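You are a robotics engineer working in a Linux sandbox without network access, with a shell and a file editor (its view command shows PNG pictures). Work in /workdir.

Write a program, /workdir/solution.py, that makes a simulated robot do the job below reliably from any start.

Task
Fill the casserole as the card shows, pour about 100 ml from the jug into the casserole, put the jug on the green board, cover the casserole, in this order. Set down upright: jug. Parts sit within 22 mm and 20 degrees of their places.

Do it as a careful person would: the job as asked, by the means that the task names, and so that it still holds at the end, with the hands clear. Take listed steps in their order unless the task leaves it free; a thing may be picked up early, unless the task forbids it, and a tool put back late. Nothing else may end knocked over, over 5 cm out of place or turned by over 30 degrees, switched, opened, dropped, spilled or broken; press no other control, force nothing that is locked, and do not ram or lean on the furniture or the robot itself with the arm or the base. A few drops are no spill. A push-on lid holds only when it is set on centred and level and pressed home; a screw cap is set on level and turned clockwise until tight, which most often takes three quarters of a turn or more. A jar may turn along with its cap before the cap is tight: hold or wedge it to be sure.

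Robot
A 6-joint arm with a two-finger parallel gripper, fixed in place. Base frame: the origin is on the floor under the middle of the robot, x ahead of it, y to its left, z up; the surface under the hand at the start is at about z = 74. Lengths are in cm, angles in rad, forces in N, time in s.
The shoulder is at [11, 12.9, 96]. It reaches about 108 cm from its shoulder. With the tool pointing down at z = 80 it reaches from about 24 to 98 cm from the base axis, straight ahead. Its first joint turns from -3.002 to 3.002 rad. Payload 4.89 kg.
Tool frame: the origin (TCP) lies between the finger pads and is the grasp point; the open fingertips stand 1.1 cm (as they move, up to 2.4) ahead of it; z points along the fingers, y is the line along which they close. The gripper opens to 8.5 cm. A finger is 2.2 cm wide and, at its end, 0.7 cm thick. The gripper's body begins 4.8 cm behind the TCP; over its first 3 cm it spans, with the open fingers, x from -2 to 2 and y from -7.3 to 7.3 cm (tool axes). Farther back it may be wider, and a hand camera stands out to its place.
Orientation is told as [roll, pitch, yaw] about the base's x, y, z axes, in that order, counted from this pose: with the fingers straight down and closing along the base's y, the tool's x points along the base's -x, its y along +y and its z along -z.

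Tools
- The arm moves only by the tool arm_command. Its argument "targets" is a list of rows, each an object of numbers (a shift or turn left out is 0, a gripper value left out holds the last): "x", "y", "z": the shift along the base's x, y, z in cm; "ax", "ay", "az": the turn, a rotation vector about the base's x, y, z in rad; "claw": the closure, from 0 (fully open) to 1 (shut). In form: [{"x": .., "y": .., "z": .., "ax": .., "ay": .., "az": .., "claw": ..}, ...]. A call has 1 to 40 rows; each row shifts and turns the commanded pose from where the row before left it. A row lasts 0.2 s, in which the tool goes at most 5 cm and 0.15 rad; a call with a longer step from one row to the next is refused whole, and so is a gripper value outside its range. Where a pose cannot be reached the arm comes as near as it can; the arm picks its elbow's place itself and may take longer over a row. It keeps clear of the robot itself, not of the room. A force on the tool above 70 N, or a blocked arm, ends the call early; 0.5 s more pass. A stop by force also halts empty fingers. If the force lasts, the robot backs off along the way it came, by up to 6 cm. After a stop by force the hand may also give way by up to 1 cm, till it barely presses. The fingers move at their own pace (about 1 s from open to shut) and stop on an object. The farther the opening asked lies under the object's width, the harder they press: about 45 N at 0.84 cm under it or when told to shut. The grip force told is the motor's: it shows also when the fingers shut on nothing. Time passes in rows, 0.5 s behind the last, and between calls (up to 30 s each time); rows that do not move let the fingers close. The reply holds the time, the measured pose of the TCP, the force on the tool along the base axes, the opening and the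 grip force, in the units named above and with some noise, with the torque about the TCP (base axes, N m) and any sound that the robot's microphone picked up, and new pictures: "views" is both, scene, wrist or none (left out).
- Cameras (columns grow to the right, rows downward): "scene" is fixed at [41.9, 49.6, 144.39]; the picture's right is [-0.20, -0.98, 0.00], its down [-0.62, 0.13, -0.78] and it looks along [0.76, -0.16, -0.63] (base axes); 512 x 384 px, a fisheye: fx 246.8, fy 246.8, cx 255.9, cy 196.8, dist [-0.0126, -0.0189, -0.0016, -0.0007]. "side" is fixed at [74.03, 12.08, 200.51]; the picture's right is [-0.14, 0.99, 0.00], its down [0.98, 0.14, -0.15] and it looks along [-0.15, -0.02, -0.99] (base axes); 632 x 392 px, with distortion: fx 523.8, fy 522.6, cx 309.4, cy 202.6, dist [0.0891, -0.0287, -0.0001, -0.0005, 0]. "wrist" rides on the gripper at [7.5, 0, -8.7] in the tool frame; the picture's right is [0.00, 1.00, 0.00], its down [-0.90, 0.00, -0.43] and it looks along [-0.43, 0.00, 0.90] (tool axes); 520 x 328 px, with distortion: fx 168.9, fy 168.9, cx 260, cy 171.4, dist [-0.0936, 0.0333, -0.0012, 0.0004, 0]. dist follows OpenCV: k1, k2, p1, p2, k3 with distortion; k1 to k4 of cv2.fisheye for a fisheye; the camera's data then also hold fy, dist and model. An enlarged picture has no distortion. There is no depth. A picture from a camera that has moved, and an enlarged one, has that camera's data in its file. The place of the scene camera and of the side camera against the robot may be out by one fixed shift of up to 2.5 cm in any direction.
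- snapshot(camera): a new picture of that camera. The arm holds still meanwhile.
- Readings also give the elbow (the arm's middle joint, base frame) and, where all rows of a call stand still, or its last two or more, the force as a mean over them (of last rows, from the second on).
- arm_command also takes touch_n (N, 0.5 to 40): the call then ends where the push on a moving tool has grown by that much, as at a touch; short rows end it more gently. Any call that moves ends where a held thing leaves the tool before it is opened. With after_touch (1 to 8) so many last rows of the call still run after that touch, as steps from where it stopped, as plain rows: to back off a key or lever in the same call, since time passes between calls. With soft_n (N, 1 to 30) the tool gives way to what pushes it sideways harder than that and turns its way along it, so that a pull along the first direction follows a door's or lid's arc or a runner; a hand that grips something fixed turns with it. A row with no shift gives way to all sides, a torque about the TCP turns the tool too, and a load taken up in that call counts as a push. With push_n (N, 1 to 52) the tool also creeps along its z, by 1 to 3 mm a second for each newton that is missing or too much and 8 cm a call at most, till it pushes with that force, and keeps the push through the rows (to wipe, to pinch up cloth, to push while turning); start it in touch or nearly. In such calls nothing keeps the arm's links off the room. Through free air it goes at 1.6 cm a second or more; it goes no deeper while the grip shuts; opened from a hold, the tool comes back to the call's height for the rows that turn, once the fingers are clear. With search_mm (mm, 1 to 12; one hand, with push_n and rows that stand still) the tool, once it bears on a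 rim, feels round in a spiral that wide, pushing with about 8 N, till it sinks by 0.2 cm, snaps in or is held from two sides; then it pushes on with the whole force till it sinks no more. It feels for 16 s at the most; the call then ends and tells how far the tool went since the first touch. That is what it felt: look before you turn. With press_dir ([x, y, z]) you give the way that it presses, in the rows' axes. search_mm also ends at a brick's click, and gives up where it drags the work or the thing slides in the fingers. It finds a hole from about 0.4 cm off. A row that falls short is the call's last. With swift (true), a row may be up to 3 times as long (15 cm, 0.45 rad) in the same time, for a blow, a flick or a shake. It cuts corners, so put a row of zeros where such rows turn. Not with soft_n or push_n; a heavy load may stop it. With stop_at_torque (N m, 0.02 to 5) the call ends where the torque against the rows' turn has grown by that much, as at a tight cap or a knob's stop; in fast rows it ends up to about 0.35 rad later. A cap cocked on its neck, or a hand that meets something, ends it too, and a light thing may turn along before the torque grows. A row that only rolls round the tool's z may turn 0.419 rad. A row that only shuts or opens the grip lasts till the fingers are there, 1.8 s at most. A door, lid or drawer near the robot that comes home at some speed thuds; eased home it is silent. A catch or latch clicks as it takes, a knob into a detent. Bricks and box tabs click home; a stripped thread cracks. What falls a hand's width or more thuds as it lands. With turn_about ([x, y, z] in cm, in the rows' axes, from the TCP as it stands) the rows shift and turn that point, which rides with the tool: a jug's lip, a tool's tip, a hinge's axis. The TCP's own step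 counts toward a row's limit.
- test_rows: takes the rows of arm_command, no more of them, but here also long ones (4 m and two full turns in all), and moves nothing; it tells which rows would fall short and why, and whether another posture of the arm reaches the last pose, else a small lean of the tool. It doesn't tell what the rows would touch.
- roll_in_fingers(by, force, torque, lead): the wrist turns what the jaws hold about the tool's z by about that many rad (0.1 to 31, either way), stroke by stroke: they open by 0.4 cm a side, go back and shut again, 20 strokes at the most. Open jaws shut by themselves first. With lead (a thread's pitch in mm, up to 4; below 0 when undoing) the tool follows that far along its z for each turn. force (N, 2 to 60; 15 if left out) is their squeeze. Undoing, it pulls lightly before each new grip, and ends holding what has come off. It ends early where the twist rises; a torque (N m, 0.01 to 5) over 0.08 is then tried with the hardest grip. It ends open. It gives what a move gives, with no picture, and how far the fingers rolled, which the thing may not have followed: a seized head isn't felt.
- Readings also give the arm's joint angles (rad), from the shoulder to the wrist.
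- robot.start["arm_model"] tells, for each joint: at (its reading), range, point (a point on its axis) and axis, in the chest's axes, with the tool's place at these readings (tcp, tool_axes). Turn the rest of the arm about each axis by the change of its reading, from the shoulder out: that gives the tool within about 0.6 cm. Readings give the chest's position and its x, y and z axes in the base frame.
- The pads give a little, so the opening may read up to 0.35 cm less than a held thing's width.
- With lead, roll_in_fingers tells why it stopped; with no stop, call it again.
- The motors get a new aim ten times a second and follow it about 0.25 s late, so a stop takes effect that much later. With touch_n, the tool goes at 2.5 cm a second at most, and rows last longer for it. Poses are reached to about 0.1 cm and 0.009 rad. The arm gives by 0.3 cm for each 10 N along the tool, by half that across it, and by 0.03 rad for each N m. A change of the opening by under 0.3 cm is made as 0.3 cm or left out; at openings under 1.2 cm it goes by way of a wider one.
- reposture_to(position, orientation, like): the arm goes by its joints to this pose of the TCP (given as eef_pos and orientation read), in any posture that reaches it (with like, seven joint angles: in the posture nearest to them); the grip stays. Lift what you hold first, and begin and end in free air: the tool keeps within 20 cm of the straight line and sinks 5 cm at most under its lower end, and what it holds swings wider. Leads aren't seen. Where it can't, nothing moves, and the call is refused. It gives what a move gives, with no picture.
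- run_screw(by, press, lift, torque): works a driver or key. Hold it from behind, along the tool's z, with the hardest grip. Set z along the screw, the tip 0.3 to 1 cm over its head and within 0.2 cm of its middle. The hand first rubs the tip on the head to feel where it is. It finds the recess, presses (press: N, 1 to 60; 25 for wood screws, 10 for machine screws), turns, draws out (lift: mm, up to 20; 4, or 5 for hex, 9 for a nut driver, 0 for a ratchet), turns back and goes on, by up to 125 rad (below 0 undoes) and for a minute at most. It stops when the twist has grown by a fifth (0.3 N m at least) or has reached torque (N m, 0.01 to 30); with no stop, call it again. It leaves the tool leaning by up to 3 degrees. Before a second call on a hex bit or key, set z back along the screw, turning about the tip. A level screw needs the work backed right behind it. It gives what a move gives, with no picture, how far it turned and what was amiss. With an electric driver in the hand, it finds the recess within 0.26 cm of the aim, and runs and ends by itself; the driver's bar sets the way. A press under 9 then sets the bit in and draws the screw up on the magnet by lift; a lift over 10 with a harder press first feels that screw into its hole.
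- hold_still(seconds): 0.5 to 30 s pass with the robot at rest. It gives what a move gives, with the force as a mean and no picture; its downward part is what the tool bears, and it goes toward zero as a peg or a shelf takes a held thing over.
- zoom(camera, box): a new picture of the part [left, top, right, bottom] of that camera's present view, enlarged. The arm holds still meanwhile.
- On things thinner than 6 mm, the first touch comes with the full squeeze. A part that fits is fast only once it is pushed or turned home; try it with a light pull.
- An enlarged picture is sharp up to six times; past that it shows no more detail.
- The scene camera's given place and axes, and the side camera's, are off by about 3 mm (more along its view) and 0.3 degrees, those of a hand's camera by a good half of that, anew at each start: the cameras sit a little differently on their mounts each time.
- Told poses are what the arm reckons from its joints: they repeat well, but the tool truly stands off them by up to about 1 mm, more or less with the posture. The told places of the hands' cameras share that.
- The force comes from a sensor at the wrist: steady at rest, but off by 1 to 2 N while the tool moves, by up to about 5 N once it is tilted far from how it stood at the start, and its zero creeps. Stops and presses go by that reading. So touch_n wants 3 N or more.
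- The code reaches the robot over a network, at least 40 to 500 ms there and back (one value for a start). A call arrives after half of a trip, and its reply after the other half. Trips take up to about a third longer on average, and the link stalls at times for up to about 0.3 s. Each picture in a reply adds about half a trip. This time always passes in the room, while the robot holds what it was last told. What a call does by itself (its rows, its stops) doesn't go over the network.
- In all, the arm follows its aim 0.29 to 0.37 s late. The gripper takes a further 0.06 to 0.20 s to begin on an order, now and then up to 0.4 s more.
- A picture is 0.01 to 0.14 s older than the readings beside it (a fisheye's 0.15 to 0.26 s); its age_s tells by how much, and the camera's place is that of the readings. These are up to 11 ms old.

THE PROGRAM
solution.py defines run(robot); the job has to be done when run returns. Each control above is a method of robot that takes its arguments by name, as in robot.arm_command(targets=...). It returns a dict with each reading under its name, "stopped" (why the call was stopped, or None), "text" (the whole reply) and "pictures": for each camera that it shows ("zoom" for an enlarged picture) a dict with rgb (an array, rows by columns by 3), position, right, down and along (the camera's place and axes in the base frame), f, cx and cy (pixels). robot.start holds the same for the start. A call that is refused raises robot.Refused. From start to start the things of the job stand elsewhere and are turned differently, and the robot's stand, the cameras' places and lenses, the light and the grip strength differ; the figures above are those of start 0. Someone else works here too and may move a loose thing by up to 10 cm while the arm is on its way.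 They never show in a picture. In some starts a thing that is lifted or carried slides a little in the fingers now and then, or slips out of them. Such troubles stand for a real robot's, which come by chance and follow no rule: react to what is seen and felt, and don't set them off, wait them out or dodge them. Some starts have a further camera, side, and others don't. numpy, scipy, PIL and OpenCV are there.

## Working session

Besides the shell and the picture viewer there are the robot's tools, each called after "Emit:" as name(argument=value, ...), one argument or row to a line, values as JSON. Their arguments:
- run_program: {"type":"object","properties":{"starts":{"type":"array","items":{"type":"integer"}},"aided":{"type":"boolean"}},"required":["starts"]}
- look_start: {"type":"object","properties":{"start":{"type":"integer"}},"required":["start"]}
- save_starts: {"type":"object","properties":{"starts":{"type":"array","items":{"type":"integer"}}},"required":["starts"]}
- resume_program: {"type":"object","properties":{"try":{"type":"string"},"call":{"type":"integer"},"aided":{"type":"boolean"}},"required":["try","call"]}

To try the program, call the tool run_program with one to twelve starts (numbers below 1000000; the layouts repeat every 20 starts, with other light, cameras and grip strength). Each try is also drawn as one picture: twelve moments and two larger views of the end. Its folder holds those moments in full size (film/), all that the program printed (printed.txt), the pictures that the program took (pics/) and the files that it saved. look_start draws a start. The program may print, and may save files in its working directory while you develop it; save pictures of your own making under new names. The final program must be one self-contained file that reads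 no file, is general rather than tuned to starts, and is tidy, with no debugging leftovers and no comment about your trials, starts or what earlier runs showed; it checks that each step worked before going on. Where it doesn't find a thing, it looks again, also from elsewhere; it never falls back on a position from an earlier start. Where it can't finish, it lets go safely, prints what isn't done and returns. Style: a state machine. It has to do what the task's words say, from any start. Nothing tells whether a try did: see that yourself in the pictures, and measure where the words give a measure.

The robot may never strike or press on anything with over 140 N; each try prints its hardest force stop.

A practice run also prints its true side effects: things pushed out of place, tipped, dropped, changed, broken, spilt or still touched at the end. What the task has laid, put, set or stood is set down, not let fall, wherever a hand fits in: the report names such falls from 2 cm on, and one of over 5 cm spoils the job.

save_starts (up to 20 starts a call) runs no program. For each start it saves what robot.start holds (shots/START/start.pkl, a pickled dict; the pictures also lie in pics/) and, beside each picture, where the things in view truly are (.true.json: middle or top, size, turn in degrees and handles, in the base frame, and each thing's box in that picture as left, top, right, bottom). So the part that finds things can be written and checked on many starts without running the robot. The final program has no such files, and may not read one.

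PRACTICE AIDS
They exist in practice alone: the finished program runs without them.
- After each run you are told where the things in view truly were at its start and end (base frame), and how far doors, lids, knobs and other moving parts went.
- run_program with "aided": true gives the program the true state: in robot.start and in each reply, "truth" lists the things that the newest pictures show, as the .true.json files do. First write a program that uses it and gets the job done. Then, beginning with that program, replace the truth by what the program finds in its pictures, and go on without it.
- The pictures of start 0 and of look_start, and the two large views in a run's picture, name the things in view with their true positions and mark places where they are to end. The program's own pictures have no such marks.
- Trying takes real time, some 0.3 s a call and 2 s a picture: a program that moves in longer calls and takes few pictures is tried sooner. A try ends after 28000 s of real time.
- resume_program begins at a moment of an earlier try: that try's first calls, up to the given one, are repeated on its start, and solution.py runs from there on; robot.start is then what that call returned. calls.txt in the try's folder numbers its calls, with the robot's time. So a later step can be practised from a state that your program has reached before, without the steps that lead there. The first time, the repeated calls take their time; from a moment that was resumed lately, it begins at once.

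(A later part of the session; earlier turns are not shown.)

```bash
cd /workdir && cat src/c_motion.py src/d_plan.py
```

```text
# ---------------------------------------------------------------- the arm

class Arm:
    """The robot's controls in terms of poses and openings, with the latest readings."""

    def __init__(self, robot):
        self.robot = robot
        self.note(robot.start)
        self.opening = self.asked = self.width
        self.lens = robot.start['pictures']['wrist']
        self.mount = self.axes.T @ np.column_stack([self.lens['position'] - self.pose.xyz, self.lens['right'],
                                                    self.lens['down'], self.lens['along']])
        self.grey, self.trim = neutral_grey(self.lens['rgb']), np.zeros(3)
        model = robot.start['arm_model']
        points, axes = np.array(model['point']), np.array(model['axis'])
        self.link = abs((points[6] - points[5]) @ axes[5])
        centre = points[5] + axes[5] * ((points[6] - points[5]) @ axes[5])
        self.base = points[0] + robot.start['chest position']
        self.length = np.linalg.norm(model['tcp'] - centre)
        self.offset = (centre - points[0]) @ axes[1]
        self.stretch = sum(np.linalg.norm(np.cross(points[b] - points[a], axes[1])) for a, b in ((1, 3), (3, 4)))
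        self.twist_limit = model['range'][6][1] - 0.08

    def note(self, reply):
        self.axes = Rotation.from_euler('xyz', reply['orientation']).as_matrix() @ FINGERS_DOWN
        yaw, roll, pitch = Rotation.from_matrix(self.axes @ FINGERS_DOWN).as_euler('ZXY')
        wound = reply['joint angles'][0] - reply['joint angles'][-1]
        self.pose = Pose(np.array(reply['eef_pos'], float), wound + wrap(yaw - wound), -pitch, roll)
        self.width, self.squeeze = reply['grip_width'], reply['gripper_force']
        self.force = np.array(reply['ft_force'], float)
        return reply['stopped']

    def azimuth(self, xy):
        return bearing(at(xy, 0) - self.base)

    def wrist(self, pose):
        """The wrist's three corners at a pose, and whether the arm gets there with some room to spare."""
        axes = tool_axes(pose)
        centre = pose.xyz - self.length * axes[:, 2]
        radius = max(distance(centre, self.base), self.offset)
        slew = self.azimuth(centre) - np.arcsin(self.offset / radius)
        side = heading(slew + np.pi / 2)
        link = np.cross(axes[:, 2], side)
        bend = np.linalg.norm(link)
        corner = centre - self.link * link / max(bend, 1e-6)
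        forearm = corner - self.offset * side
        twist = np.arctan2(-link @ axes[:, 1], -link @ axes[:, 0])
        twist = pose.yaw - slew + wrap(twist - pose.yaw + slew)
        reached = (15 < np.linalg.norm(forearm - self.base) < self.stretch - 0.7 and bend > 0.45
                   and np.linalg.norm(forearm - self.base + 10 * UP) > 22 and abs(twist) < self.twist_limit)
        return np.array([centre, corner, forearm]), reached

    def reaches(self, *poses):
        return all(self.wrist(pose)[1] for pose in poses)

    def balls(self, pose, width, load=()):
        """The hand, the wrist and a load (balls in the tool frame) as balls in the room."""
        own = np.vstack([hand_balls(width), *load])
        return np.vstack([np.c_[own[:, :3] @ tool_axes(pose).T + pose.xyz, own[:, 3]],
                          np.c_[self.wrist(pose)[0], [6.0, 7.0, 7.5]]])

    def follow(self, poses, width=None, rest=1, **options):
        """Go through poses that lie a row apart. Tells why the arm stopped early, if it did."""
        rows, xyz, axes = [], self.pose.xyz, self.axes
        for pose in poses:
            step = np.r_[pose.xyz - xyz, Rotation.from_matrix(tool_axes(pose) @ axes.T).as_rotvec()]
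            rows.append(dict(zip(('x', 'y', 'z', 'ax', 'ay', 'az'), map(float, step))))
            xyz, axes = pose.xyz, tool_axes(pose)
        if width is not None:
            rows[0].update(self.claw(width))
        rows += [{'x': 0.0}] * rest
        for first in range(0, len(rows), 40):
            stopped = self.note(self.robot.arm_command(targets=rows[first:first + 40], **options))
            if stopped:
                return stopped
        return None

    def move(self, *poses, step=4.5, width=None, gently=False):
        """Go through free air along straight lines."""
        stopped = self.follow(path([self.pose, *poses], step, gently), width)
        if stopped or np.linalg.norm(self.pose.xyz - poses[-1].xyz) > 1.5:
            raise Disturbed(f'the arm did not get there ({stopped})')

    def feel(self, pose, step=0.2, force=3.0):
        """Go slowly towards a pose. Tells whether something was touched on the way."""
        return bool(self.follow(path([self.pose, pose], step), rest=0, touch_n=force))

    def claw(self, width):
        self.asked = float(np.clip(width, 0, self.opening))
        return {'claw': 1 - self.asked / self.opening}

    def grip(self, width):
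        self.note(self.robot.arm_command(targets=[self.claw(width), {'x': 0.0}]))

    def press(self, force, **options):
        """Bear down on what is touched."""
        self.note(self.robot.arm_command(targets=[{'x': 0.0}] * 5, push_n=force, press_dir=[0, 0, -1], **options))

    def holds(self):
        return self.squeeze > 2 and self.width > self.asked + 0.05

    def view(self, picture):
        picture = dict(picture, position=picture['position'] + self.axes @ self.trim)
        return View(picture, self.grey, self.pose.xyz, self.axes, self.width)

    def overview(self):
        return self.view(self.robot.snapshot(camera='wrist')['pictures']['wrist'])

    def look(self, points):
        """An enlarged view of the part of the room that the points span."""
        place, right, down, along = (self.axes @ self.mount).T
        camera = dict(self.lens, position=self.pose.xyz + place, right=right, down=down, along=along)
        spots, size = pixels(camera, points), np.array(self.lens['rgb'].shape[1::-1])
        low, high = np.clip(spots.min(0), 0, size), np.clip(spots.max(0), 0, size)
        if (high - low).min() < 10:
            return self.overview()
        half = np.maximum((high - low) / 2, size / 12)
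        middle = np.clip((low + high) / 2, half, size - half)
        box = [float(edge) for edge in np.r_[middle - half, middle + half]]
        return self.view(self.robot.zoom(camera='wrist', box=box)['pictures']['zoom'])

    def overhead(self, xy, z, back=0.0, pitch=0.0, yaw=None):
        """The pose with the camera at height z, a little back from a place and no farther out than the arm reaches."""
        outward = self.azimuth(xy)
        pose = Pose(at(xy, z), outward if yaw is None else yaw, pitch)
        pose = shifted(pose, -back * heading(pose.yaw) - tool_axes(pose) @ self.mount[:, 0])
        for _ in range(40):
            if self.reaches(pose) or distance(pose.xyz, self.base) < 50:
                break
            pose = shifted(pose, -heading(outward))
        return pose


def path(poses, step, gently=False):
    """Straight lines through poses, cut into rows; gently starts and ends each line slowly."""
    rows = []
    for first, last in zip(poses, poses[1:]):
        angle = np.linalg.norm([abs(last.yaw - first.yaw) + abs(last.roll - first.roll) / 2, last.pitch - first.pitch,
                                last.roll - first.roll])
        count = max(np.linalg.norm(last.xyz - first.xyz) / step, angle / min(0.135, 0.06 * step), 1e-3)
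        count = int(np.ceil(1.6 * count + 2 * min(count, 1) if gently else count))
        parts = np.arange(1, count + 1) / count
        rows += [between(first, last, part) for part in ((1 - np.cos(np.pi * parts)) / 2 if gently else parts)]
    return rows


# ---------------------------------------------------------------- the room

class Room:
    """Where the things were last seen, and how much room they leave."""

    def __init__(self):
        self.table = TABLE_GUESS
        self.pot = self.card = self.board = self.jug = self.lid = None
        self.loose, self.filled = [], []

    def goal(self, place):
        """A place of the recipe as the piece that is to stand there."""
        xy = self.pot.xy + (turn(self.pot.yaw * UP) @ [place.x, place.y, 0])[:2]
        return Piece(place.kind, xy, self.table + POT_FLOOR + place.rise, self.pot.yaw + place.yaw, 1.0)

    def fills(self, piece, place):
        goal = self.goal(place)
        straight = not piece.kind.oriented or abs(wrap(piece.yaw - goal.yaw, np.pi)) < 0.3
        return (piece.kind is place.kind and not piece.tilt and straight
                and np.linalg.norm(at(piece.xy - goal.xy, piece.z - goal.z)) < IN_PLACE + 0.2)

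    def without(self, piece):
        """The room as it would be with a loose piece gone."""
        room = copy.copy(self)
        room.loose = [other for other in self.loose if other is not piece]
        return room

    def in_pot(self, xy):
        return distance(xy, self.pot.xy) < POT_INNER

    def on_board(self, xy, margin=0.0):
        board = self.board
        return bool(board) and block_gap(at(xy, 0), board.xy, -99, 99, np.array(BOARD_SIZE) / 2, board.yaw, 0) < -margin

    def on_card(self, xy):
        ahead, aside, _ = at(xy - self.card.xy, 0) @ turn(self.card.yaw * UP)
        return ahead > 0 and abs(aside) < CARD_WIDTH / 2

    def free_spots(self, piece):
        """The roomiest places on the board for a piece, as (room, xy)."""
        board, spots = self.board, []
        reach = np.array(BOARD_SIZE) / 2 - piece.kind.half[0] - 1.5
        for x, y in itertools.product(np.linspace(-reach[0], reach[0], 7), np.linspace(-reach[1], reach[1], 6)):
            xy = board.xy + (turn(board.yaw * UP) @ [x, y, 0])[:2]
            gaps = [piece_gap(other, at(xy, board.z + 0.5)) for other in self.loose if other is not piece]
            spots.append((min(gaps, default=99) - piece.kind.half[0], xy))
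        return sorted(spots, key=lambda spot: 0.02 * np.hypot(*spot[1]) - min(spot[0], 6))[:14]

    def ground(self, kind, xy):
        """The height at which a piece would stand at a place."""
        if not self.in_pot(xy):
            return self.table + BOARD_TOP * self.on_board(xy)
        joints = [self.goal(place) for place in self.filled if place.kind is BEEF and kind is not BEEF]
        return self.table + POT_FLOOR + height(BEEF) * any(piece_gap(joint, at(xy, joint.z + 2)) < 0 for joint in joints)

    def gap(self, balls, without=None):
        """The least distance between balls and the things, leaving out the one that is being handled."""
        points, table, pot = balls[:, :3], self.table, self.pot
        gaps = [points[:, 2] - table + 1.0]
        if pot:
            radius, rise = np.linalg.norm(points[:, :2] - pot.xy, axis=1), points[:, 2] - table
            wall = POT_INNER - np.clip(1 - rise / POT_HEIGHT, 0, 1)
            handles = block_gap(points, pot.xy, table + 6.4, table + 8, (POT_HANDLE, 4.4), pot.yaw or 0.0, 1)
            gaps += [corner_gap(np.maximum(wall - radius, radius - POT_OUTER), rise - POT_HEIGHT),
                     np.maximum(handles, POT_INNER - radius), corner_gap(SURVEYED - radius, rise - POT_HEIGHT)]
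        if self.card:
            ahead, aside, rise = ((points - at(self.card.xy, table)) @ turn(self.card.yaw * UP)).T
            face = rise * np.sin(CARD_LEAN) - ahead * np.cos(CARD_LEAN)
            gaps += [corner_gap(np.abs(aside) - CARD_WIDTH / 2, np.maximum(face, rise - CARD_HEIGHT)) - 0.7,
                     WALL_BEHIND_CARD - ahead]
        if self.jug and without is not self.jug:
            gaps.append(block_gap(points, self.jug.xy, table, self.jug.z + JUG_HEIGHT, (JUG_HANDLE, JUG_HANDLE)))
        if self.lid and without is not self.lid:
            gaps += [block_gap(points, self.lid.xy, self.lid.z, self.lid.z + top, (radius, radius))
                     for radius, top in ((LID_OUTER, 1.5), (9, 3.0), (KNOB_RADIUS, KNOB_TOP))]
        pieces = self.loose + [self.goal(place) for place in self.filled]
        gaps += [piece_gap(piece, points) for piece in pieces if piece is not without]
        return float((np.min(gaps, 0) - balls[:, 3]).min())


# ---------------------------------------------------------------- planning grasps

LEANS = (0, 0.08, 0.14, 0.2, -0.1, 0.28, -0.2, 0.36, -0.3, 0.45, 0.55, 0.65)
LOWEST_PITCH, HIGHEST_PITCH = np.radians([-60, 45])

# How a piece is taken and, unless it goes to its place in the casserole, where it is put and how far it is rolled there.
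Move = namedtuple('Move', 'cost piece take gape put drag', defaults=(None, 0.0))


def cheapest(options):
    return min(filter(None, options), key=itemgetter(0), default=None)


def pinch(piece, yaw, pitch, roll):
    """The pose with the pads round a piece and the fingertips just over its foot."""
    axes, half = tool_axes(Pose(UP, yaw, pitch, roll)), piece.kind.half[1]
    tip = fingertip(2 * half)
    lowest = min((axes @ [x, y, tip])[2] for x in (-1.1, 1.1) for y in (-half - 0.5, half + 0.5))
    tips = piece.kind.tips if abs(pitch) < 0.5 else min(piece.kind.tips, 0.25)
    return Pose(at(piece.xy - axes[:2, 2] * (tip - 0.8), piece.z + tips - lowest), yaw, pitch, roll)


def girth(piece, yaw):
    """How wide a piece is at most between fingers with a heading."""
    lengthwise = piece.tilt or abs(wrap(yaw - piece.yaw, np.pi)) > 0.5
    return 2 * piece.kind.half[0 if lengthwise else 1]


def hand_yaws(arm, xy, first, count):
    outward = arm.azimuth(xy)
    return outward + wrap(first + 2 * np.pi * np.arange(count) / count - outward)


def crowding(arm, room, pose, width, without=None):
    """A cost for coming down on a pose with little room; infinite if it is out of reach."""
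    if not arm.reaches(pose, shifted(pose, 11 * UP)):
        return np.inf
    gap = room.gap(np.vstack([arm.balls(shifted(pose, rise * UP), width) for rise in (0, 2, 5)]), without)
    return 4 * max(0.4 - gap, 0) + 0.3 * max(1 - gap, 0)


def plan_take(arm, room, piece, pose, failed):
    """Taking a piece in a pose, with the fingers wide or narrow; None if out of reach. failed lists (xy, yaw) tried."""
    tried = sum(distance(xy, piece.xy) < 1.5 and abs(wrap(pose.yaw - yaw, np.pi)) < 0.4 for xy, yaw in failed)
    awkward = 0.15 * abs(pose.yaw - arm.azimuth(piece.xy)) + 3 * abs(pose.roll) + tried
    gapes = [(girth(piece, pose.yaw) + play, cost) for play, cost in ((1.8, 0), (0.9, 0.2))]
    move = cheapest(Move(awkward + cost + crowding(arm, room, pose, gape, piece), piece, pose, gape) for gape, cost in gapes)
    return move if move.cost < np.inf else None


def plain_takes(arm, room, piece, failed, crosswise=False):
    """The ways to take a piece with the hand as upright as the reach allows, cheapest first."""
    outward, moves = arm.azimuth(piece.xy), []
    if piece.kind.oriented or piece.tilt:
        yaws = hand_yaws(arm, piece.xy, piece.yaw, 4 if crosswise and piece.kind in (POTATO, CHUNK) else 2)
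    else:
        yaws = hand_yaws(arm, piece.xy, outward, 12)
    for yaw in yaws:
        poses = (pinch(piece, yaw, lean * np.cos(outward - yaw), lean * np.sin(outward - yaw)) for lean in LEANS)
        reached = itertools.islice(filter(None, (plan_take(arm, room, piece, pose, failed) for pose in poses)), 3)
        moves.append(cheapest(move._replace(cost=move.cost + 2 * abs(move.take.pitch)) for move in reached))
    return sorted(filter(None, moves), key=itemgetter(0))


def swing_takes(arm, room, piece, failed):
    """The ways to take a tipped piece so that pitching the hand sets it upright or nearly so, as (move, swing)."""
    tilts = [piece.tilt] + [piece.tilt - np.pi] * (piece.kind.colour is ORANGE) + [-np.pi] * (piece.tilt == np.pi)
    options = []
    for tilt, (yaw, sense) in itertools.product(tilts, zip(hand_yaws(arm, piece.xy, piece.yaw, 2), (1, -1))):
        size, way = min(abs(tilt), HIGHEST_PITCH - LOWEST_PITCH), sense * np.sign(tilt)
        for low in {LOWEST_PITCH, HIGHEST_PITCH - size, np.clip(-0.6 * size, LOWEST_PITCH, HIGHEST_PITCH - size)}:
            move = plan_take(arm, room, piece, pinch(piece, yaw, low + size * (way < 0), 0.0), failed)
            if move and (abs(tilt) - size < 0.35 or piece.kind.colour is not ORANGE):
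                drag = -3.5 * way * (abs(tilt) - size > 0.6)
                options.append((move._replace(cost=move.cost + 0.3 * abs(low + 0.55 * size), drag=drag), way * size))
    return sorted(options, key=lambda option: option[0].cost)


def plan_place(arm, room, goal, take):
    """The cheapest pose for setting what was taken in a pose on its place in the casserole, as (cost, pose), or None."""
    first, count = (goal.yaw, 2) if goal.kind.oriented else (bearing(goal.xy - room.pot.xy), 12)
    options = []
    for yaw in hand_yaws(arm, goal.xy, first, count):
        put = pinch(goal, yaw, take.pitch, 0.0 if goal.kind is BEEF else take.roll)
        twist = abs(yaw - take.yaw) + abs(yaw - arm.azimuth(goal.xy))
        options.append((crowding(arm, room, put, 2 * goal.kind.half[1] + RELEASE) + 0.03 * twist, put))
    return cheapest(option for option in options if option[0] < np.inf)


def plan_direct(arm, room, piece, goal, failed):
    """The best way to take an upright piece straight to its place, or None."""
    plans = [(move, plan_place(arm, room, goal, move.take)) for move in plain_takes(arm, room, piece, failed)[:3]]
    best = cheapest((move.cost + put[0], move) for move, put in plans if put)


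def plan_aside(arm, room, move, swing=0.0):
    """A move completed by the best free place on the board, where a piece still tipped can be set upright; or None."""
    piece, take, options = move.piece, move.take, []
    for space, xy in room.free_spots(piece):
        for yaw in hand_yaws(arm, xy, take.yaw, 12):
            goal = piece._replace(xy=xy, z=room.board.z, yaw=piece.yaw + yaw - take.yaw)
            put = pinch(goal, yaw, take.pitch + swing, take.roll)
            end = shifted(put, move.drag * heading(yaw))
            cost = max(crowding(arm, room, pose, move.gape, piece) for pose in [put] + [end] * bool(move.drag))
            cost += 0.5 * max(2 - space, 0) + 0.05 * abs(yaw - take.yaw) + 9 * (not room.on_board(end.xyz[:2]))
            options.append((cost + 2 * (not swing and distance(xy, piece.xy) < 3), put, goal))
    options = sorted((option for option in options if option[0] < np.inf), key=itemgetter(0))
    if piece.tilt and not swing:
        rest = room.without(piece)
        options = [(cost + min([after.cost for after, _ in swing_takes(arm, rest, goal, ())], default=9), put)
                   for cost, put, goal in options[:120:2]]
    best = cheapest(options)
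    return best and move._replace(cost=move.cost + best[0], put=best[1])


def plan_detour(arm, room, piece, failed):
    """The best move that prepares a piece: setting it upright, or setting it or its nearest neighbour aside; or None."""
    swings = swing_takes(arm, room, piece, failed) if piece.tilt and not room.in_pot(piece.xy) else []
    best = cheapest(plan_aside(arm, room, move, swing) for move, swing in swings[:3])
    neighbours = [other for other in room.loose if other is not piece and piece_gap(other, at(piece.xy, other.z)) < 5.5]
    neighbours.sort(key=lambda other: piece_gap(other, at(piece.xy, other.z)))
    for extra, other in zip((1.0, 1.5, 1.7), [piece] + neighbours):
        for move in plain_takes(arm, room, other, failed, crosswise=True)[:1]:
            if not best or move.cost + extra < best.cost:
                best = cheapest([best, plan_aside(arm, room, move._replace(cost=move.cost + extra))])
    return best


def backed_off(pose, length):
    return shifted(pose, -length * tool_axes(pose)[:, 2])


def plan_jug_grasp(arm, room, xy, z, yaws, pitches):
    """A slanted pose with the TCP on the jug's axis that can be entered along the fingers, or None."""
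    options, outward = [], arm.azimuth(xy)
    for yaw, pitch in itertools.product(outward + wrap(np.array(yaws) - outward), pitches):
        pose = Pose(at(xy, z + JUG_GRIP), yaw, pitch)
        way = [pose, backed_off(pose, 4), backed_off(pose, 9), shifted(pose, 11 * UP)]
        if arm.reaches(*way):
            gap = min(room.gap(arm.balls(each, arm.opening), room.jug) for each in way)
            options.append((3 * max(2 - gap, 0) - pitch + 0.2 * abs(yaw - arm.pose.yaw), gap, pose))
    _, gap, pose = min(options, key=itemgetter(0), default=(0, 0, None))
    return pose if gap > 0.3 else None


def pouring(room, upright, sag, tilt):
    """The pose with the jug tilted forward, its lip just over a free part of the casserole's floor.

    upright is the hand's pose with the jug upright, and sag how far the jug has slid down in the fingers.
    """
    lip = tool_axes(upright).T @ (JUG_OUTER * heading(upright.yaw) + (JUG_HEIGHT - JUG_GRIP - sag) * UP)
    pose = Pose(at(room.pot.xy, room.table + max(7.2 + JUG_HEIGHT * np.cos(tilt), POT_HEIGHT + 1)), upright.yaw,
                upright.pitch - tilt)
    return shifted(pose, 4.5 * heading(upright.yaw) - tool_axes(pose) @ lip)


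def plan_pour(arm, room, upright, sag):
    """The hand's upright pose from which to pour, best along the gap between the joints; None if there is none."""
    options, outward = [], arm.azimuth(room.pot.xy)
    for off in np.radians(np.arange(0, 360, 10)):
        pose = upright._replace(yaw=outward + wrap(room.pot.yaw + off - outward))
        way = [pouring(room, pose, sag, tilt) for tilt in np.linspace(0, MOST_TILT, 7)]
        if arm.reaches(*way):
            gap = min(room.gap(arm.balls(each, arm.width), room.jug) for each in way)
            options.append((3 * max(1.5 - gap, 0) + abs(wrap(off, np.pi)) + 0.15 * abs(pose.yaw - upright.yaw), way[0]))
    return min(options, key=itemgetter(0), default=(0, None))[1]


def knob_pose(lid, yaw, pitch):
    pose = Pose(at(lid.xy, lid.z + KNOB_UNDER + 0.6), yaw, pitch)
    return backed_off(pose, fingertip(2 * KNOB_RADIUS) - 1.1)
```

```bash
cd /workdir && sed -n 120,245p src/b_vision.py
```

```text
def stations(view, points, *others):
    """Evenly spaced places on the part of the points' hull that lies in a view.

    Gives the outward normals there, the places, and the matching places of moved copies; None if too little is in view.
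    """
    hull = cv2.convexHull(points.astype(np.float32), returnPoints=False).ravel()
    after = np.roll(hull, -1)
    within = ((points > 0) & (points < view.free.shape[::-1])).all(1)
    lengths = np.linalg.norm(points[after] - points[hull], axis=1) * (within[hull] & within[after])
    if np.mean(lengths > 0) < 0.25:
        return None
    steps = np.interp((np.arange(72) + 0.5) / 72 * lengths.sum(), np.r_[0, np.cumsum(lengths)], np.arange(len(hull) + 1))
    side, part = steps.astype(int), (steps % 1)[:, None]
    normals = (points[after] - points[hull])[side, ::-1] * [1, -1] / np.maximum(lengths[side, None], 1e-9)
    return [normals] + [each[hull[side]] * (1 - part) + each[after[side]] * part for each in (points, *others)]


def fit_outline(view, shape, start, spans, inside=None, strong=0.3):
    """Fit the outlines of the convex bodies shape(parameters) to a picture's edges.

    inside is an image that is high within the outlines. Gives the parameters and the share of the outlines found.
    """
    best, spans = np.array(start, float), np.array(spans, float)
    grid = np.array(list(itertools.product(*[np.linspace(-1, 1, 9) if span else [0] for span in spans])))
    support = 0.0
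    for shrink in (1, 0.4, 0.15, 0.05):
        bodies = [pixels(view.camera, body) for body in shape(best)]
        nudged = [[pixels(view.camera, body) for body in shape(best + nudge)] for nudge in np.diag(spans * 0.01)]
        outlines = [stations(view, *copies) for copies in zip(bodies, *nudged)]
        if not all(outlines):
            return best, 0.0
        normals, places, *moved = [np.vstack(parts) for parts in zip(*outlines)]
        rates = np.stack([((each - places) * normals).sum(1) * 100 * shrink for each in moved], 1)
        reach = int(min(np.abs(rates).sum(1).max(), 150)) + 8
        lines = places[:, None] + normals[:, None] * np.arange(-reach, reach + 1)[None, :, None]
        colour, seen = view.read(view.colour, lines)
        seen = cv2.erode(seen.astype(np.uint8), np.ones((1, 5), np.uint8)) > 0
        edge = np.linalg.norm(gaussian_filter1d(colour, 1.2, axis=1, order=1), axis=2) * 5 / strong
        edge = np.tanh(edge)
        if inside is not None:
            falls = -gaussian_filter1d(view.read(inside, lines)[0], 1.5, axis=1, order=1) * 5
            edge = 0.6 * edge + 0.6 * np.clip(falls, -1, 1)
        used = seen[:, reach]
        if used.mean() < 0.3:
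            return best, 0.0
        edge = np.where(seen, edge, np.median(edge[seen]))
        soft = gaussian_filter1d(edge, max(np.median(np.abs(rates).max(1)) / 8, 0.5), axis=1)[used]
        shifts = np.clip(grid @ rates[used].T + reach, 0, 2 * reach - 1e-3)
        low, rows = shifts.astype(int), np.arange(used.sum())
        part = shifts - low
        choice = np.argmax((soft[rows, low] * (1 - part) + soft[rows, low + 1] * part).mean(1))
        best = best + grid[choice] * spans * shrink
        on = np.clip(np.round(shifts[choice]).astype(int), 1, 2 * reach - 1)
        support = np.mean(np.max([edge[used][rows, on + k] for k in (-1, 0, 1)], axis=0) > 0.4)
    return best, float(support)


def contrast(view, image, body):
    """How much higher an image is within a convex body's outline than round it; zero if much of it is hidden."""
    found = stations(view, pixels(view.camera, body))
    if not found:
        return 0.0
    outline = found[1]
    scales = np.array([0.35, 0.65, 0.82, 0.92, 1.1, 1.2])[:, None, None]
    values, seen = view.read(image, outline.mean(0) + (outline - outline.mean(0)) * scales)
    if seen[:4].mean() < 0.7:
        return 0.0
    return float(max(values[:4][seen[:4]].mean() - (values[4:] * seen[4:]).mean(), 0))


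# ---------------------------------------------------------------- finding the things

def spot_pot(view, table):
    """Likely places of the casserole: a warm disc with neutral surroundings."""
    plan = Plan(view, view.eye, table + POT_HEIGHT, 90, 0.5)
    warm = plan.draw(view.likeness(WARM))
    score = plan.band(warm, 0, POT_INNER) - plan.band(warm, POT_OUTER + 0.5, POT_OUTER + 3, 0.5)
    return [xy for xy, _, _ in plan.peaks(score, 0.55, 15, 2)]


def fit_pot(view, xy, table, reach=1.5, rise=0.0):
    """The casserole's place from its rim and its turn (either way round) from its handles."""
    def rim(p):
        return [circle(p, p[2] + POT_HEIGHT, POT_INNER), circle(p, p[2] + POT_HEIGHT, POT_OUTER)]

    found, quality = fit_outline(view, rim, [xy[0], xy[1], table], [reach, reach, rise], strong=0.25)
    yaws = np.radians(np.arange(0, 180, 0.5))
    bar = np.array([(16.7, y) for y in np.linspace(-2.8, 2.8, 8)]
                   + [(x, side * (4.15 - 0.12 * (x - 13.5))) for x in np.linspace(13.5, 15.8, 5) for side in (1, -1)])
    outward = np.array([(1, 0)] * 8 + [(0, 1), (0, -1)] * 5)
    shade = []
    for shift in (0, 1, -1):
        spots = (bar + shift * outward) @ [1, 1j]
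        spots = np.r_[spots, -spots][None] * np.exp(1j * yaws)[:, None]
        points = np.dstack([spots.real, spots.imag, np.full(spots.shape, POT_HEIGHT - 1.3)]) + found
        shade.append(view.probe(view.colour[..., 2], points))
    seen = shade[0][1] & shade[1][1] & shade[2][1]
    stands_out = np.clip(shade[0][0] - np.maximum(shade[1][0], shade[2][0]), -0.1, 0.5) * seen
    score = gaussian_filter1d(stands_out.sum(1) / np.maximum(seen.sum(1), 18), 3, mode='wrap')
    yaw = yaws[score.argmax()] if score.max() > 0.08 else None
    return Spot(found[:2], found[2], yaw, quality)


def track_pot(view, pot):
    """The casserole near where it was, from as much of its rim as shows; None if it does not."""
    shifts = sorted(itertools.product(np.arange(-12, 13, 4), repeat=2), key=np.linalg.norm)
    best = None
    for shift in shifts[:37]:
        seen = fit_pot(view, pot.xy + shift, pot.z, 2.5)
        inner, shown = view.probe(view.likeness(WARM), circle(seen.xy, pot.z + POT_HEIGHT, POT_INNER - 1.2)[None])
        quality = seen.quality * min(2 * (inner * shown).sum() / max(shown.sum(), 1), 1)
        if quality > (best.quality if best else 0.68):
            best = pot._replace(xy=seen.xy, quality=quality)
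        if best and best.quality > 0.8:
            break
    return best


def find_card(view, pot):
    """The middle of the card's lower edge and the direction in which it is read, looked for behind the casserole."""
    def rise(inner, outer):
        (within, seen), (beyond, seen_too) = view.probe(view.colour[..., 2], inner), view.probe(view.colour[..., 2], outer)
        at_rim = inner + (view.eye - inner) * ((pot.z + POT_HEIGHT - inner[..., 2:]) / (view.eye[2] - inner[..., 2:]))
        seen &= seen_too & (np.linalg.norm(at_rim[..., :2] - pot.xy, axis=-1) > POT_OUTER + 1)
```

```bash
cd /workdir && sed -n 1,350p src/e_job.py
```

```text
# ---------------------------------------------------------------- the job

class Job:
    """The state machine: each state does one step, checks it and returns the next state."""

    def __init__(self, robot):
        self.arm, self.room = Arm(robot), Room()
        self.tries, self.failed = Counter(), []
        self.held = self.taken = self.move = None
        self.first_ml, self.levels = None, []
        self.sag = self.tilt = 0.0
        self.surveyed = self.counted = self.inspected = self.poured = self.jug_put = self.covered = False

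    def attempt(self, what, most):
        self.tries[what] += 1
        if self.tries[what] > most:
            raise Unfinished(f'could not {what}')
        return self.tries[what]

    def missing(self):
        return [place for place in RECIPE if place not in self.room.filled]

    def decide(self):
        if self.held == 'jug':
            return self.put_jug if self.poured else self.gauge_wine
        if self.held == 'lid':
            return self.cover
        if self.held:
            return self.set_aside if self.move.put else self.place_piece
        if not self.surveyed:
            return self.find_casserole
        if any(piece.tilt is None for piece in self.room.loose):
            return self.examine_piece
        if self.missing():
            return self.choose_piece if self.counted else self.count_pieces
        if not self.inspected:
            return self.inspect_filling
        if not self.jug_put:
            return self.take_jug
        if not self.covered:
            return self.take_lid
        return self.finish

    # ------------------------------------------------------------ moving about

    def aloft(self, pose):
        """A pose raised so that the hand and what it holds clear everything but the card."""
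        hang = {'jug': JUG_GRIP + self.sag + 2.2, 'lid': KNOB_TOP + 3.5}.get(self.held, 5.5)
        return pose._replace(xyz=at(pose.xyz, max(pose.xyz[2], self.room.table + POT_HEIGHT + hang)))

    def load(self):
        """What is held, as balls in the tool frame."""
        if not self.held:
            return ()
        axes = tool_axes(self.taken)
        if self.held == 'jug':
            return [np.r_[(2.8 - JUG_GRIP - self.sag) * UP @ axes, 3.0]]
        if self.held == 'lid':
            return [np.r_[point @ axes, 1.5] for point in circle((0, 0), -KNOB_UNDER, LID_OUTER - 1.3, 24)]
        length, radius = self.held.half
        return [[side * (length - radius), 0, 3.3 - radius, radius] for side in (1, -1)]

    def clear(self, pose):
        """Whether the hand can stand in a pose with room to spare."""
        arm = self.arm
        return arm.reaches(pose) and self.room.gap(arm.balls(pose, arm.opening, self.load())) > 1.5

    def travel(self, goal, width=None):
        """Rise if need be, go across by a way that clears the things, and come down on a pose."""
        arm, room = self.arm, self.room
        first, last = self.aloft(arm.pose), self.aloft(goal)
        middle = between(first, last, 0.5)
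        inward = 0.3 * UP - heading(arm.azimuth(middle.xyz))
        ways = [[first, last]] + [[first, shifted(middle, pull * inward), last] for pull in (6, 12, 20)]
        ways += [[first, shifted(middle, 8 * UP)._replace(pitch=middle.pitch if self.held in ('jug', 'lid') else 0.0), last]]

        def flaws(way):
            poses = [first] + path(way, 4.5)
            gaps = [room.gap(arm.balls(pose, max(arm.width, width or 0), self.load())) for pose in poses]
            return max(min(1.2, gaps[0], gaps[-1]) - 0.1 - min(gaps), 0), not arm.reaches(*poses[1:-1])

        way = ways[0] if not any(flaws(ways[0])) else min(ways, key=flaws)
        way = [pose for pose, before in zip(way, [arm.pose] + way) if np.linalg.norm(pose.xyz - before.xyz) > 0.2]
        careful = self.held in ('jug', 'lid')
        arm.move(*way, goal, step=3.5 if careful else 4.5, width=width, gently=careful)

    def look_from(self, xy, rise, back, pitch=0.0, yaw=None):
        """Bring the camera over a place, or as near as there is room, the fingers wide open if they are empty."""
        arm, room = self.arm, self.room
        poses = [arm.overhead(xy, room.table + rise, back + more, pitch, yaw) for more in (0, 4, 8, 12, 16)]
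        self.travel(next(filter(self.clear, poses), poses[0]), None if self.held else arm.opening)

    def lookouts(self, *shifts):
        """Views of the table from high over the casserole, shifted to its right and towards the card."""
        pot = self.room.pot
        for right, ahead in shifts:
            self.look_from(pot.xy + (turn(pot.yaw * UP) @ [right, ahead, 0])[:2], 50, 8)
            yield self.arm.overview()

    def keep_hold(self):
        if not self.arm.holds():
            raise Disturbed('what was held has left the fingers')

    # ------------------------------------------------------------ finding the way about

    def find_casserole(self):
        arm, room = self.arm, self.room
        self.attempt('find the casserole', 6)
        here = Pose(at(arm.pose.xyz, max(arm.pose.xyz[2], room.table + 34)), arm.pose.yaw)
        poses = [here] + [here._replace(yaw=arm.azimuth(here.xyz) + side, pitch=0.3) for side in (0.9, 0, -0.9)]
        poses += [Pose(at(arm.base + 52 * heading(yaw), room.table + 44), yaw, 0.2) for yaw in (-0.3, -0.9, 0.2)]
        for pose in filter(self.clear, poses):
            self.travel(pose)
            for xy in spot_pot(arm.overview(), room.table):
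                pot = fit_pot(arm.look(circle(xy, room.table + 6, 20)), xy, room.table, 2.5, 1.0)
                if pot.quality > 0.7 and self.measure_casserole(pot.xy):
                    return self.decide if self.surveyed else self.find_card
        return self.find_casserole

    def measure_casserole(self, xy):
        """Take the casserole's place and turn from above. Tells whether it was there."""
        arm, room = self.arm, self.room
        for aside in (0, 0.6):
            self.look_from(xy, 40, 8, yaw=arm.azimuth(xy) + aside)
            view = arm.look(circle(xy, room.table + 4, 24))
            pot = fit_pot(view, xy, room.table, 2.5, 0.0 if self.surveyed else 2.0)
            if pot.quality > 0.7 and pot.yaw is not None:
                right = (room.card.yaw if room.card else arm.azimuth(pot.xy)) - np.pi / 2
                room.pot = pot._replace(yaw=right + wrap(pot.yaw - right, np.pi))
                arm.grey = table_grey(view, pot, arm.grey)
                return True
        return False

    def find_card(self):
        room = self.room
        for back, aside in ((10, 0), (16, 0.3), (6, -0.3)):
            self.look_from(room.pot.xy, 40, back, 0.3, room.pot.yaw + np.pi / 2 + aside)
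            card = find_card(self.arm.overview(), room.pot)
            if card and card.quality > 0.6:
                room.card = card
                return self.feel_floor
        return self.find_casserole

    def feel_floor(self):
        """Take the table's height from a touch on the floor of the empty casserole."""
        arm, room = self.arm, self.room
        expected = Pose(at(room.pot.xy, room.pot.z + POT_FLOOR + fingertip(2.0)), arm.pose.yaw)
        self.travel(self.aloft(expected), 2.0)
        if not self.casserole_in_place():
            return self.find_casserole
        arm.move(shifted(expected, 2.0 * UP), step=3.5)
        touched = arm.feel(shifted(expected, -2 * UP))
        table = arm.pose.xyz[2] - fingertip(arm.width) - POT_FLOOR
        if not touched or abs(table - room.pot.z) > 1.8:
            raise Disturbed('the floor of the casserole is not where it was seen')
        room.table, room.pot = table, room.pot._replace(z=table)
        return self.calibrate

    def calibrate(self):
        """Take the camera's offset on its mount from two views of the rim, with the hand turned either way."""
        arm, room = self.arm, self.room
        rows, seen = [], []
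        for aside in (-1.5, 1.5):
            self.look_from(room.pot.xy, 32, 0, yaw=arm.azimuth(room.pot.xy) + aside)
            pot = fit_pot(arm.look(circle(room.pot.xy, room.table + POT_HEIGHT, 16)), room.pot.xy, room.table, 1.2, 1.0)
            if pot.quality < 0.7:
                return self.find_casserole
            rows.append(np.c_[np.eye(3)[:, :2], arm.axes])
            seen.append(at(pot.xy, pot.z - room.table))
        solved = np.linalg.lstsq(np.vstack(rows), np.concatenate(seen), rcond=None)[0]
        arm.trim -= np.clip(solved[2:], -0.6, 0.6)
        room.pot, self.surveyed = room.pot._replace(xy=solved[:2]), True
        return self.decide

    def casserole_in_place(self):
        pot = track_pot(self.arm.overview(), self.room.pot)
        return bool(pot) and distance(pot.xy, self.room.pot.xy) < 1.0

    def survey_board(self):
        """Take the board's place from above. Gives the view."""
        arm, room = self.arm, self.room
        searched = (find_board(view, room.table) for view in self.lookouts((0, 0), (25, -8), (45, -15), (-20, -10)))
        for board in itertools.chain([room.board], searched):
            for back in (10, 4):
                if board:
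                    self.look_from(board.xy, 42, back, -0.05)
                    view = arm.look(circle(board.xy, room.table + 2, 25))
                    board = find_board(view, room.table)
                if board and board.quality > 0.8:
                    room.board = board
                    return view
        raise Unfinished('could not find the board')

    # ------------------------------------------------------------ keeping track of the pieces

    def note_pieces(self, view, xy, half, kinds=KINDS, most=None):
        """Renew the list of loose pieces for a round part of the room; those that are new there may have tipped over."""
        room, inside = self.room, self.room.in_pot(xy)
        goals = [room.goal(place) for place in room.filled]
        known = [piece for piece in room.loose
                 if distance(piece.xy, xy) < half and room.in_pot(piece.xy) == inside and piece.kind in kinds]
        seen = [piece for piece in find_pieces(view, xy, half, room.ground, kinds)
                if room.in_pot(piece.xy) == inside and not room.on_card(piece.xy)
                and all(distance(piece.xy, goal.xy) > 2 for goal in goals if goal.kind in alike(piece.kind))]
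        room.loose = [piece for piece in room.loose if not any(piece is old for old in known)]
        for piece in seen[:most]:
            old = next((old for old in known if old.kind in alike(piece.kind) and distance(old.xy, piece.xy) < 0.7), None)
            if self.move and piece.kind in TUMBLERS:
                piece = old or piece._replace(tilt=None)
            room.loose.append(piece)

    def lacking(self):
        """The kinds of which fewer are known to lie about than are still needed."""
        spare = Counter(piece.kind.colour for piece in self.room.loose)
        spare.subtract(place.kind.colour for place in self.missing())
        return [kind for kind in KINDS if spare[kind.colour] < 0]

    def count_pieces(self):
        """Look for the pieces on the board and, while some are lacking, in the casserole."""
        room = self.room
        self.note_pieces(self.survey_board(), room.board.xy, 26)
        if self.lacking() and self.move:
            self.look_into_casserole()
        self.counted = True
        return self.decide

    def search_piece(self):
        """Look for the next piece again, each time from somewhere else, and farther afield."""
        arm, room, place = self.arm, self.room, self.missing()[0]
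        tries, kinds = self.attempt(f'find {name_of(place)}', 12), alike(place.kind)
        if tries % 6 == 1:
            self.look_from(room.board.xy, 32, 6, -0.05, arm.azimuth(room.board.xy) + (0.7 if tries > 6 else -0.7))
            self.note_pieces(arm.look(circle(room.board.xy, room.table + 2, 24)), room.board.xy, 26, kinds)
            room.loose = [piece._replace(tilt=None) if piece.kind in kinds and piece.kind is not place.kind else piece
                          for piece in room.loose]
        elif tries % 6 == 2:
            self.look_into_casserole()
        else:
            view = next(self.lookouts([(-22, -10), None, None, (22, -18), (62, -10), (0, -25)][tries % 6]))
            self.note_pieces(view, view.eye[:2] + 8 * heading(arm.pose.yaw)[:2], 30, kinds, most=3)
        return self.decide

    def examine_piece(self):
        """Find out from three sides how a piece lies that may have tipped over."""
        arm, room = self.arm, self.room
        self.attempt('tell how the pieces lie', 60)
        piece = next(piece for piece in room.loose if piece.tilt is None)
        inside = room.in_pot(piece.xy)
        middle, radius = (0.6 * room.pot.xy + 0.4 * piece.xy, 11) if inside else (piece.xy, 20)
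        yaw, views = arm.azimuth(middle), []
        for sides in ([1.2, 0.8, 0.3], [], [-1.2, -0.8, -0.3]):
            places = [middle - radius * heading(yaw + side)[:2] for side in sides]
            places += [middle - back * heading(yaw)[:2] for back in (0, 6, 12, 18)]
            poses = [arm.overhead(xy, room.table + 24, yaw=yaw) for xy in places]
            self.travel(next(filter(self.clear, poses), poses[-1]), arm.opening)
            views.append(arm.look(circle(piece.xy, piece.z + 1.4, 4.5)))
        room.loose = [other for other in room.without(piece).loose if distance(other.xy, piece.xy) > 1.5]
        seen = fit_tumbled(views, piece)
        if seen and all(distance(seen.xy, other.xy) > 1.5 for other in room.loose if other.tilt is not None):
            place = next((place for place in RECIPE if room.fills(seen, place)), None)
            if not place:
                room.loose.append(seen)
            elif place not in room.filled:
                room.filled.append(place)
        return self.decide

    def in_place(self, view, place):
        goal = self.room.goal(place)
        seen = find_pieces(view, goal.xy, 3, lambda kind, xy: goal.z, [place.kind])
        return any(distance(piece.xy, goal.xy) < IN_PLACE for piece in seen)

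    def look_into_casserole(self):
        """Strike off the places that are not filled as they should be, and note the pieces that lie astray."""
        arm, room = self.arm, self.room
        topped = any(place.rise for place in room.filled)
        doubted = [place for place in room.filled if place.kind is not BEEF or not topped]
        for back, aside in ((6, 0.7), (6, -0.7), (1, 0)):
            self.look_from(room.pot.xy, 31, back, -0.15, arm.azimuth(room.pot.xy) + aside)
            view = arm.look(circle(room.pot.xy, room.table + 6, 15))
            pot = track_pot(view, room.pot)
            if not pot or distance(pot.xy, room.pot.xy) > 1.0:
                self.measure_casserole((pot or room.pot).xy)
                raise Disturbed('the casserole has moved')
            doubted = [place for place in doubted if not self.in_place(view, place)]
            if not doubted and not self.lacking():
                return
        room.filled = [place for place in room.filled if place not in doubted]
        room.loose = [piece for piece in room.loose if not room.in_pot(piece.xy)]
        self.note_pieces(view, room.pot.xy, POT_INNER, self.lacking())
        room.loose += [room.goal(place)._replace(tilt=None) for place in doubted if place.kind in TUMBLERS]

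    # ------------------------------------------------------------ filling

    def choose_piece(self):
        """Pick the next move: a stray in the casserole first, else the farthest piece that suits the next place."""
        arm, room, place = self.arm, self.room, self.missing()[0]
        wanted = ([piece for piece in room.loose if room.in_pot(piece.xy)]
                  or [piece for piece in room.loose if piece.kind is place.kind])
        moves = [plan_direct(arm, room, piece, room.goal(place), self.failed)
                 for piece in wanted if piece.kind is place.kind and not piece.tilt]
        moves = [move for move in moves if move]
        easy = [move for move in moves if move.cost < 1.3 + 2 * abs(move.take.pitch) + 3 * abs(move.take.roll)]
        best = cheapest((move.cost - 0.05 * distance(move.piece.xy, arm.base) - 2 * move.piece.quality, move)
                        for move in easy)
        move = best[1] if best else cheapest(moves + [plan_detour(arm, room, piece, self.failed) for piece in wanted])
        if not move:
            room.loose = [piece for piece in room.loose if not any(piece is other for other in wanted)]
            return self.search_piece
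        self.move = move
        return self.take_piece

    def sight_piece(self, piece):
        """The piece of that colour which is seen nearest to where a piece was, or None."""
        view = self.arm.look(circle(piece.xy, piece.z + 1, piece.kind.half[0] + 5))
        seen = find_pieces(view, piece.xy, 3, lambda kind, xy: piece.z, alike(piece.kind))
        return min(seen, key=lambda other: distance(other.xy, piece.xy), default=None)

    def take_piece(self):
        arm, room, place, move = self.arm, self.room, self.missing()[0], self.move
        self.attempt(f'take {name_of(place)}', 14)
        piece, kind = move.piece, move.piece.kind
        self.travel(self.aloft(move.take), move.gape)
        room.loose = room.without(piece).loose
        if not piece.tilt and not (kind in TUMBLERS and room.in_pot(piece.xy)):
            seen = self.sight_piece(piece)
            if not seen or distance(seen.xy, piece.xy) > 1.2:
                raise Disturbed(f'the {kind.name} is no longer where it was')
            piece = piece._replace(xy=seen.xy, yaw=seen.yaw)
            if move.put:
                move = move._replace(take=shifted(move.take, at(piece.xy - move.piece.xy, 0)))
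            else:
                move = plan_direct(arm, room, piece, room.goal(place), self.failed) or move
        self.move, self.taken = move._replace(piece=piece), move.take
        self.failed.append((piece.xy, move.take.yaw))
        arm.move(self.aloft(move.take), shifted(move.take, (height(kind) + 0.7) * UP), step=3.5, width=move.gape)
        if arm.feel(move.take, step=0.5, force=4) and arm.pose.xyz[2] > move.take.xyz[2] + 0.4:
            raise Disturbed(f'the fingers met something over the {kind.name}')
        if kind not in TUMBLERS:
            seen = self.sight_piece(piece)
            if seen and distance(seen.xy, piece.xy) > 1.2:
                raise Disturbed(f'the {kind.name} has shifted between the fingers')
        arm.grip(girth(piece, move.take.yaw) - kind.squeeze)
        for _ in range(3):
            if arm.squeeze < 5:
                arm.grip(arm.asked - 0.32)
        if not arm.holds():
            raise Disturbed(f'the fingers closed on no {kind.name}')
        self.held = kind
```

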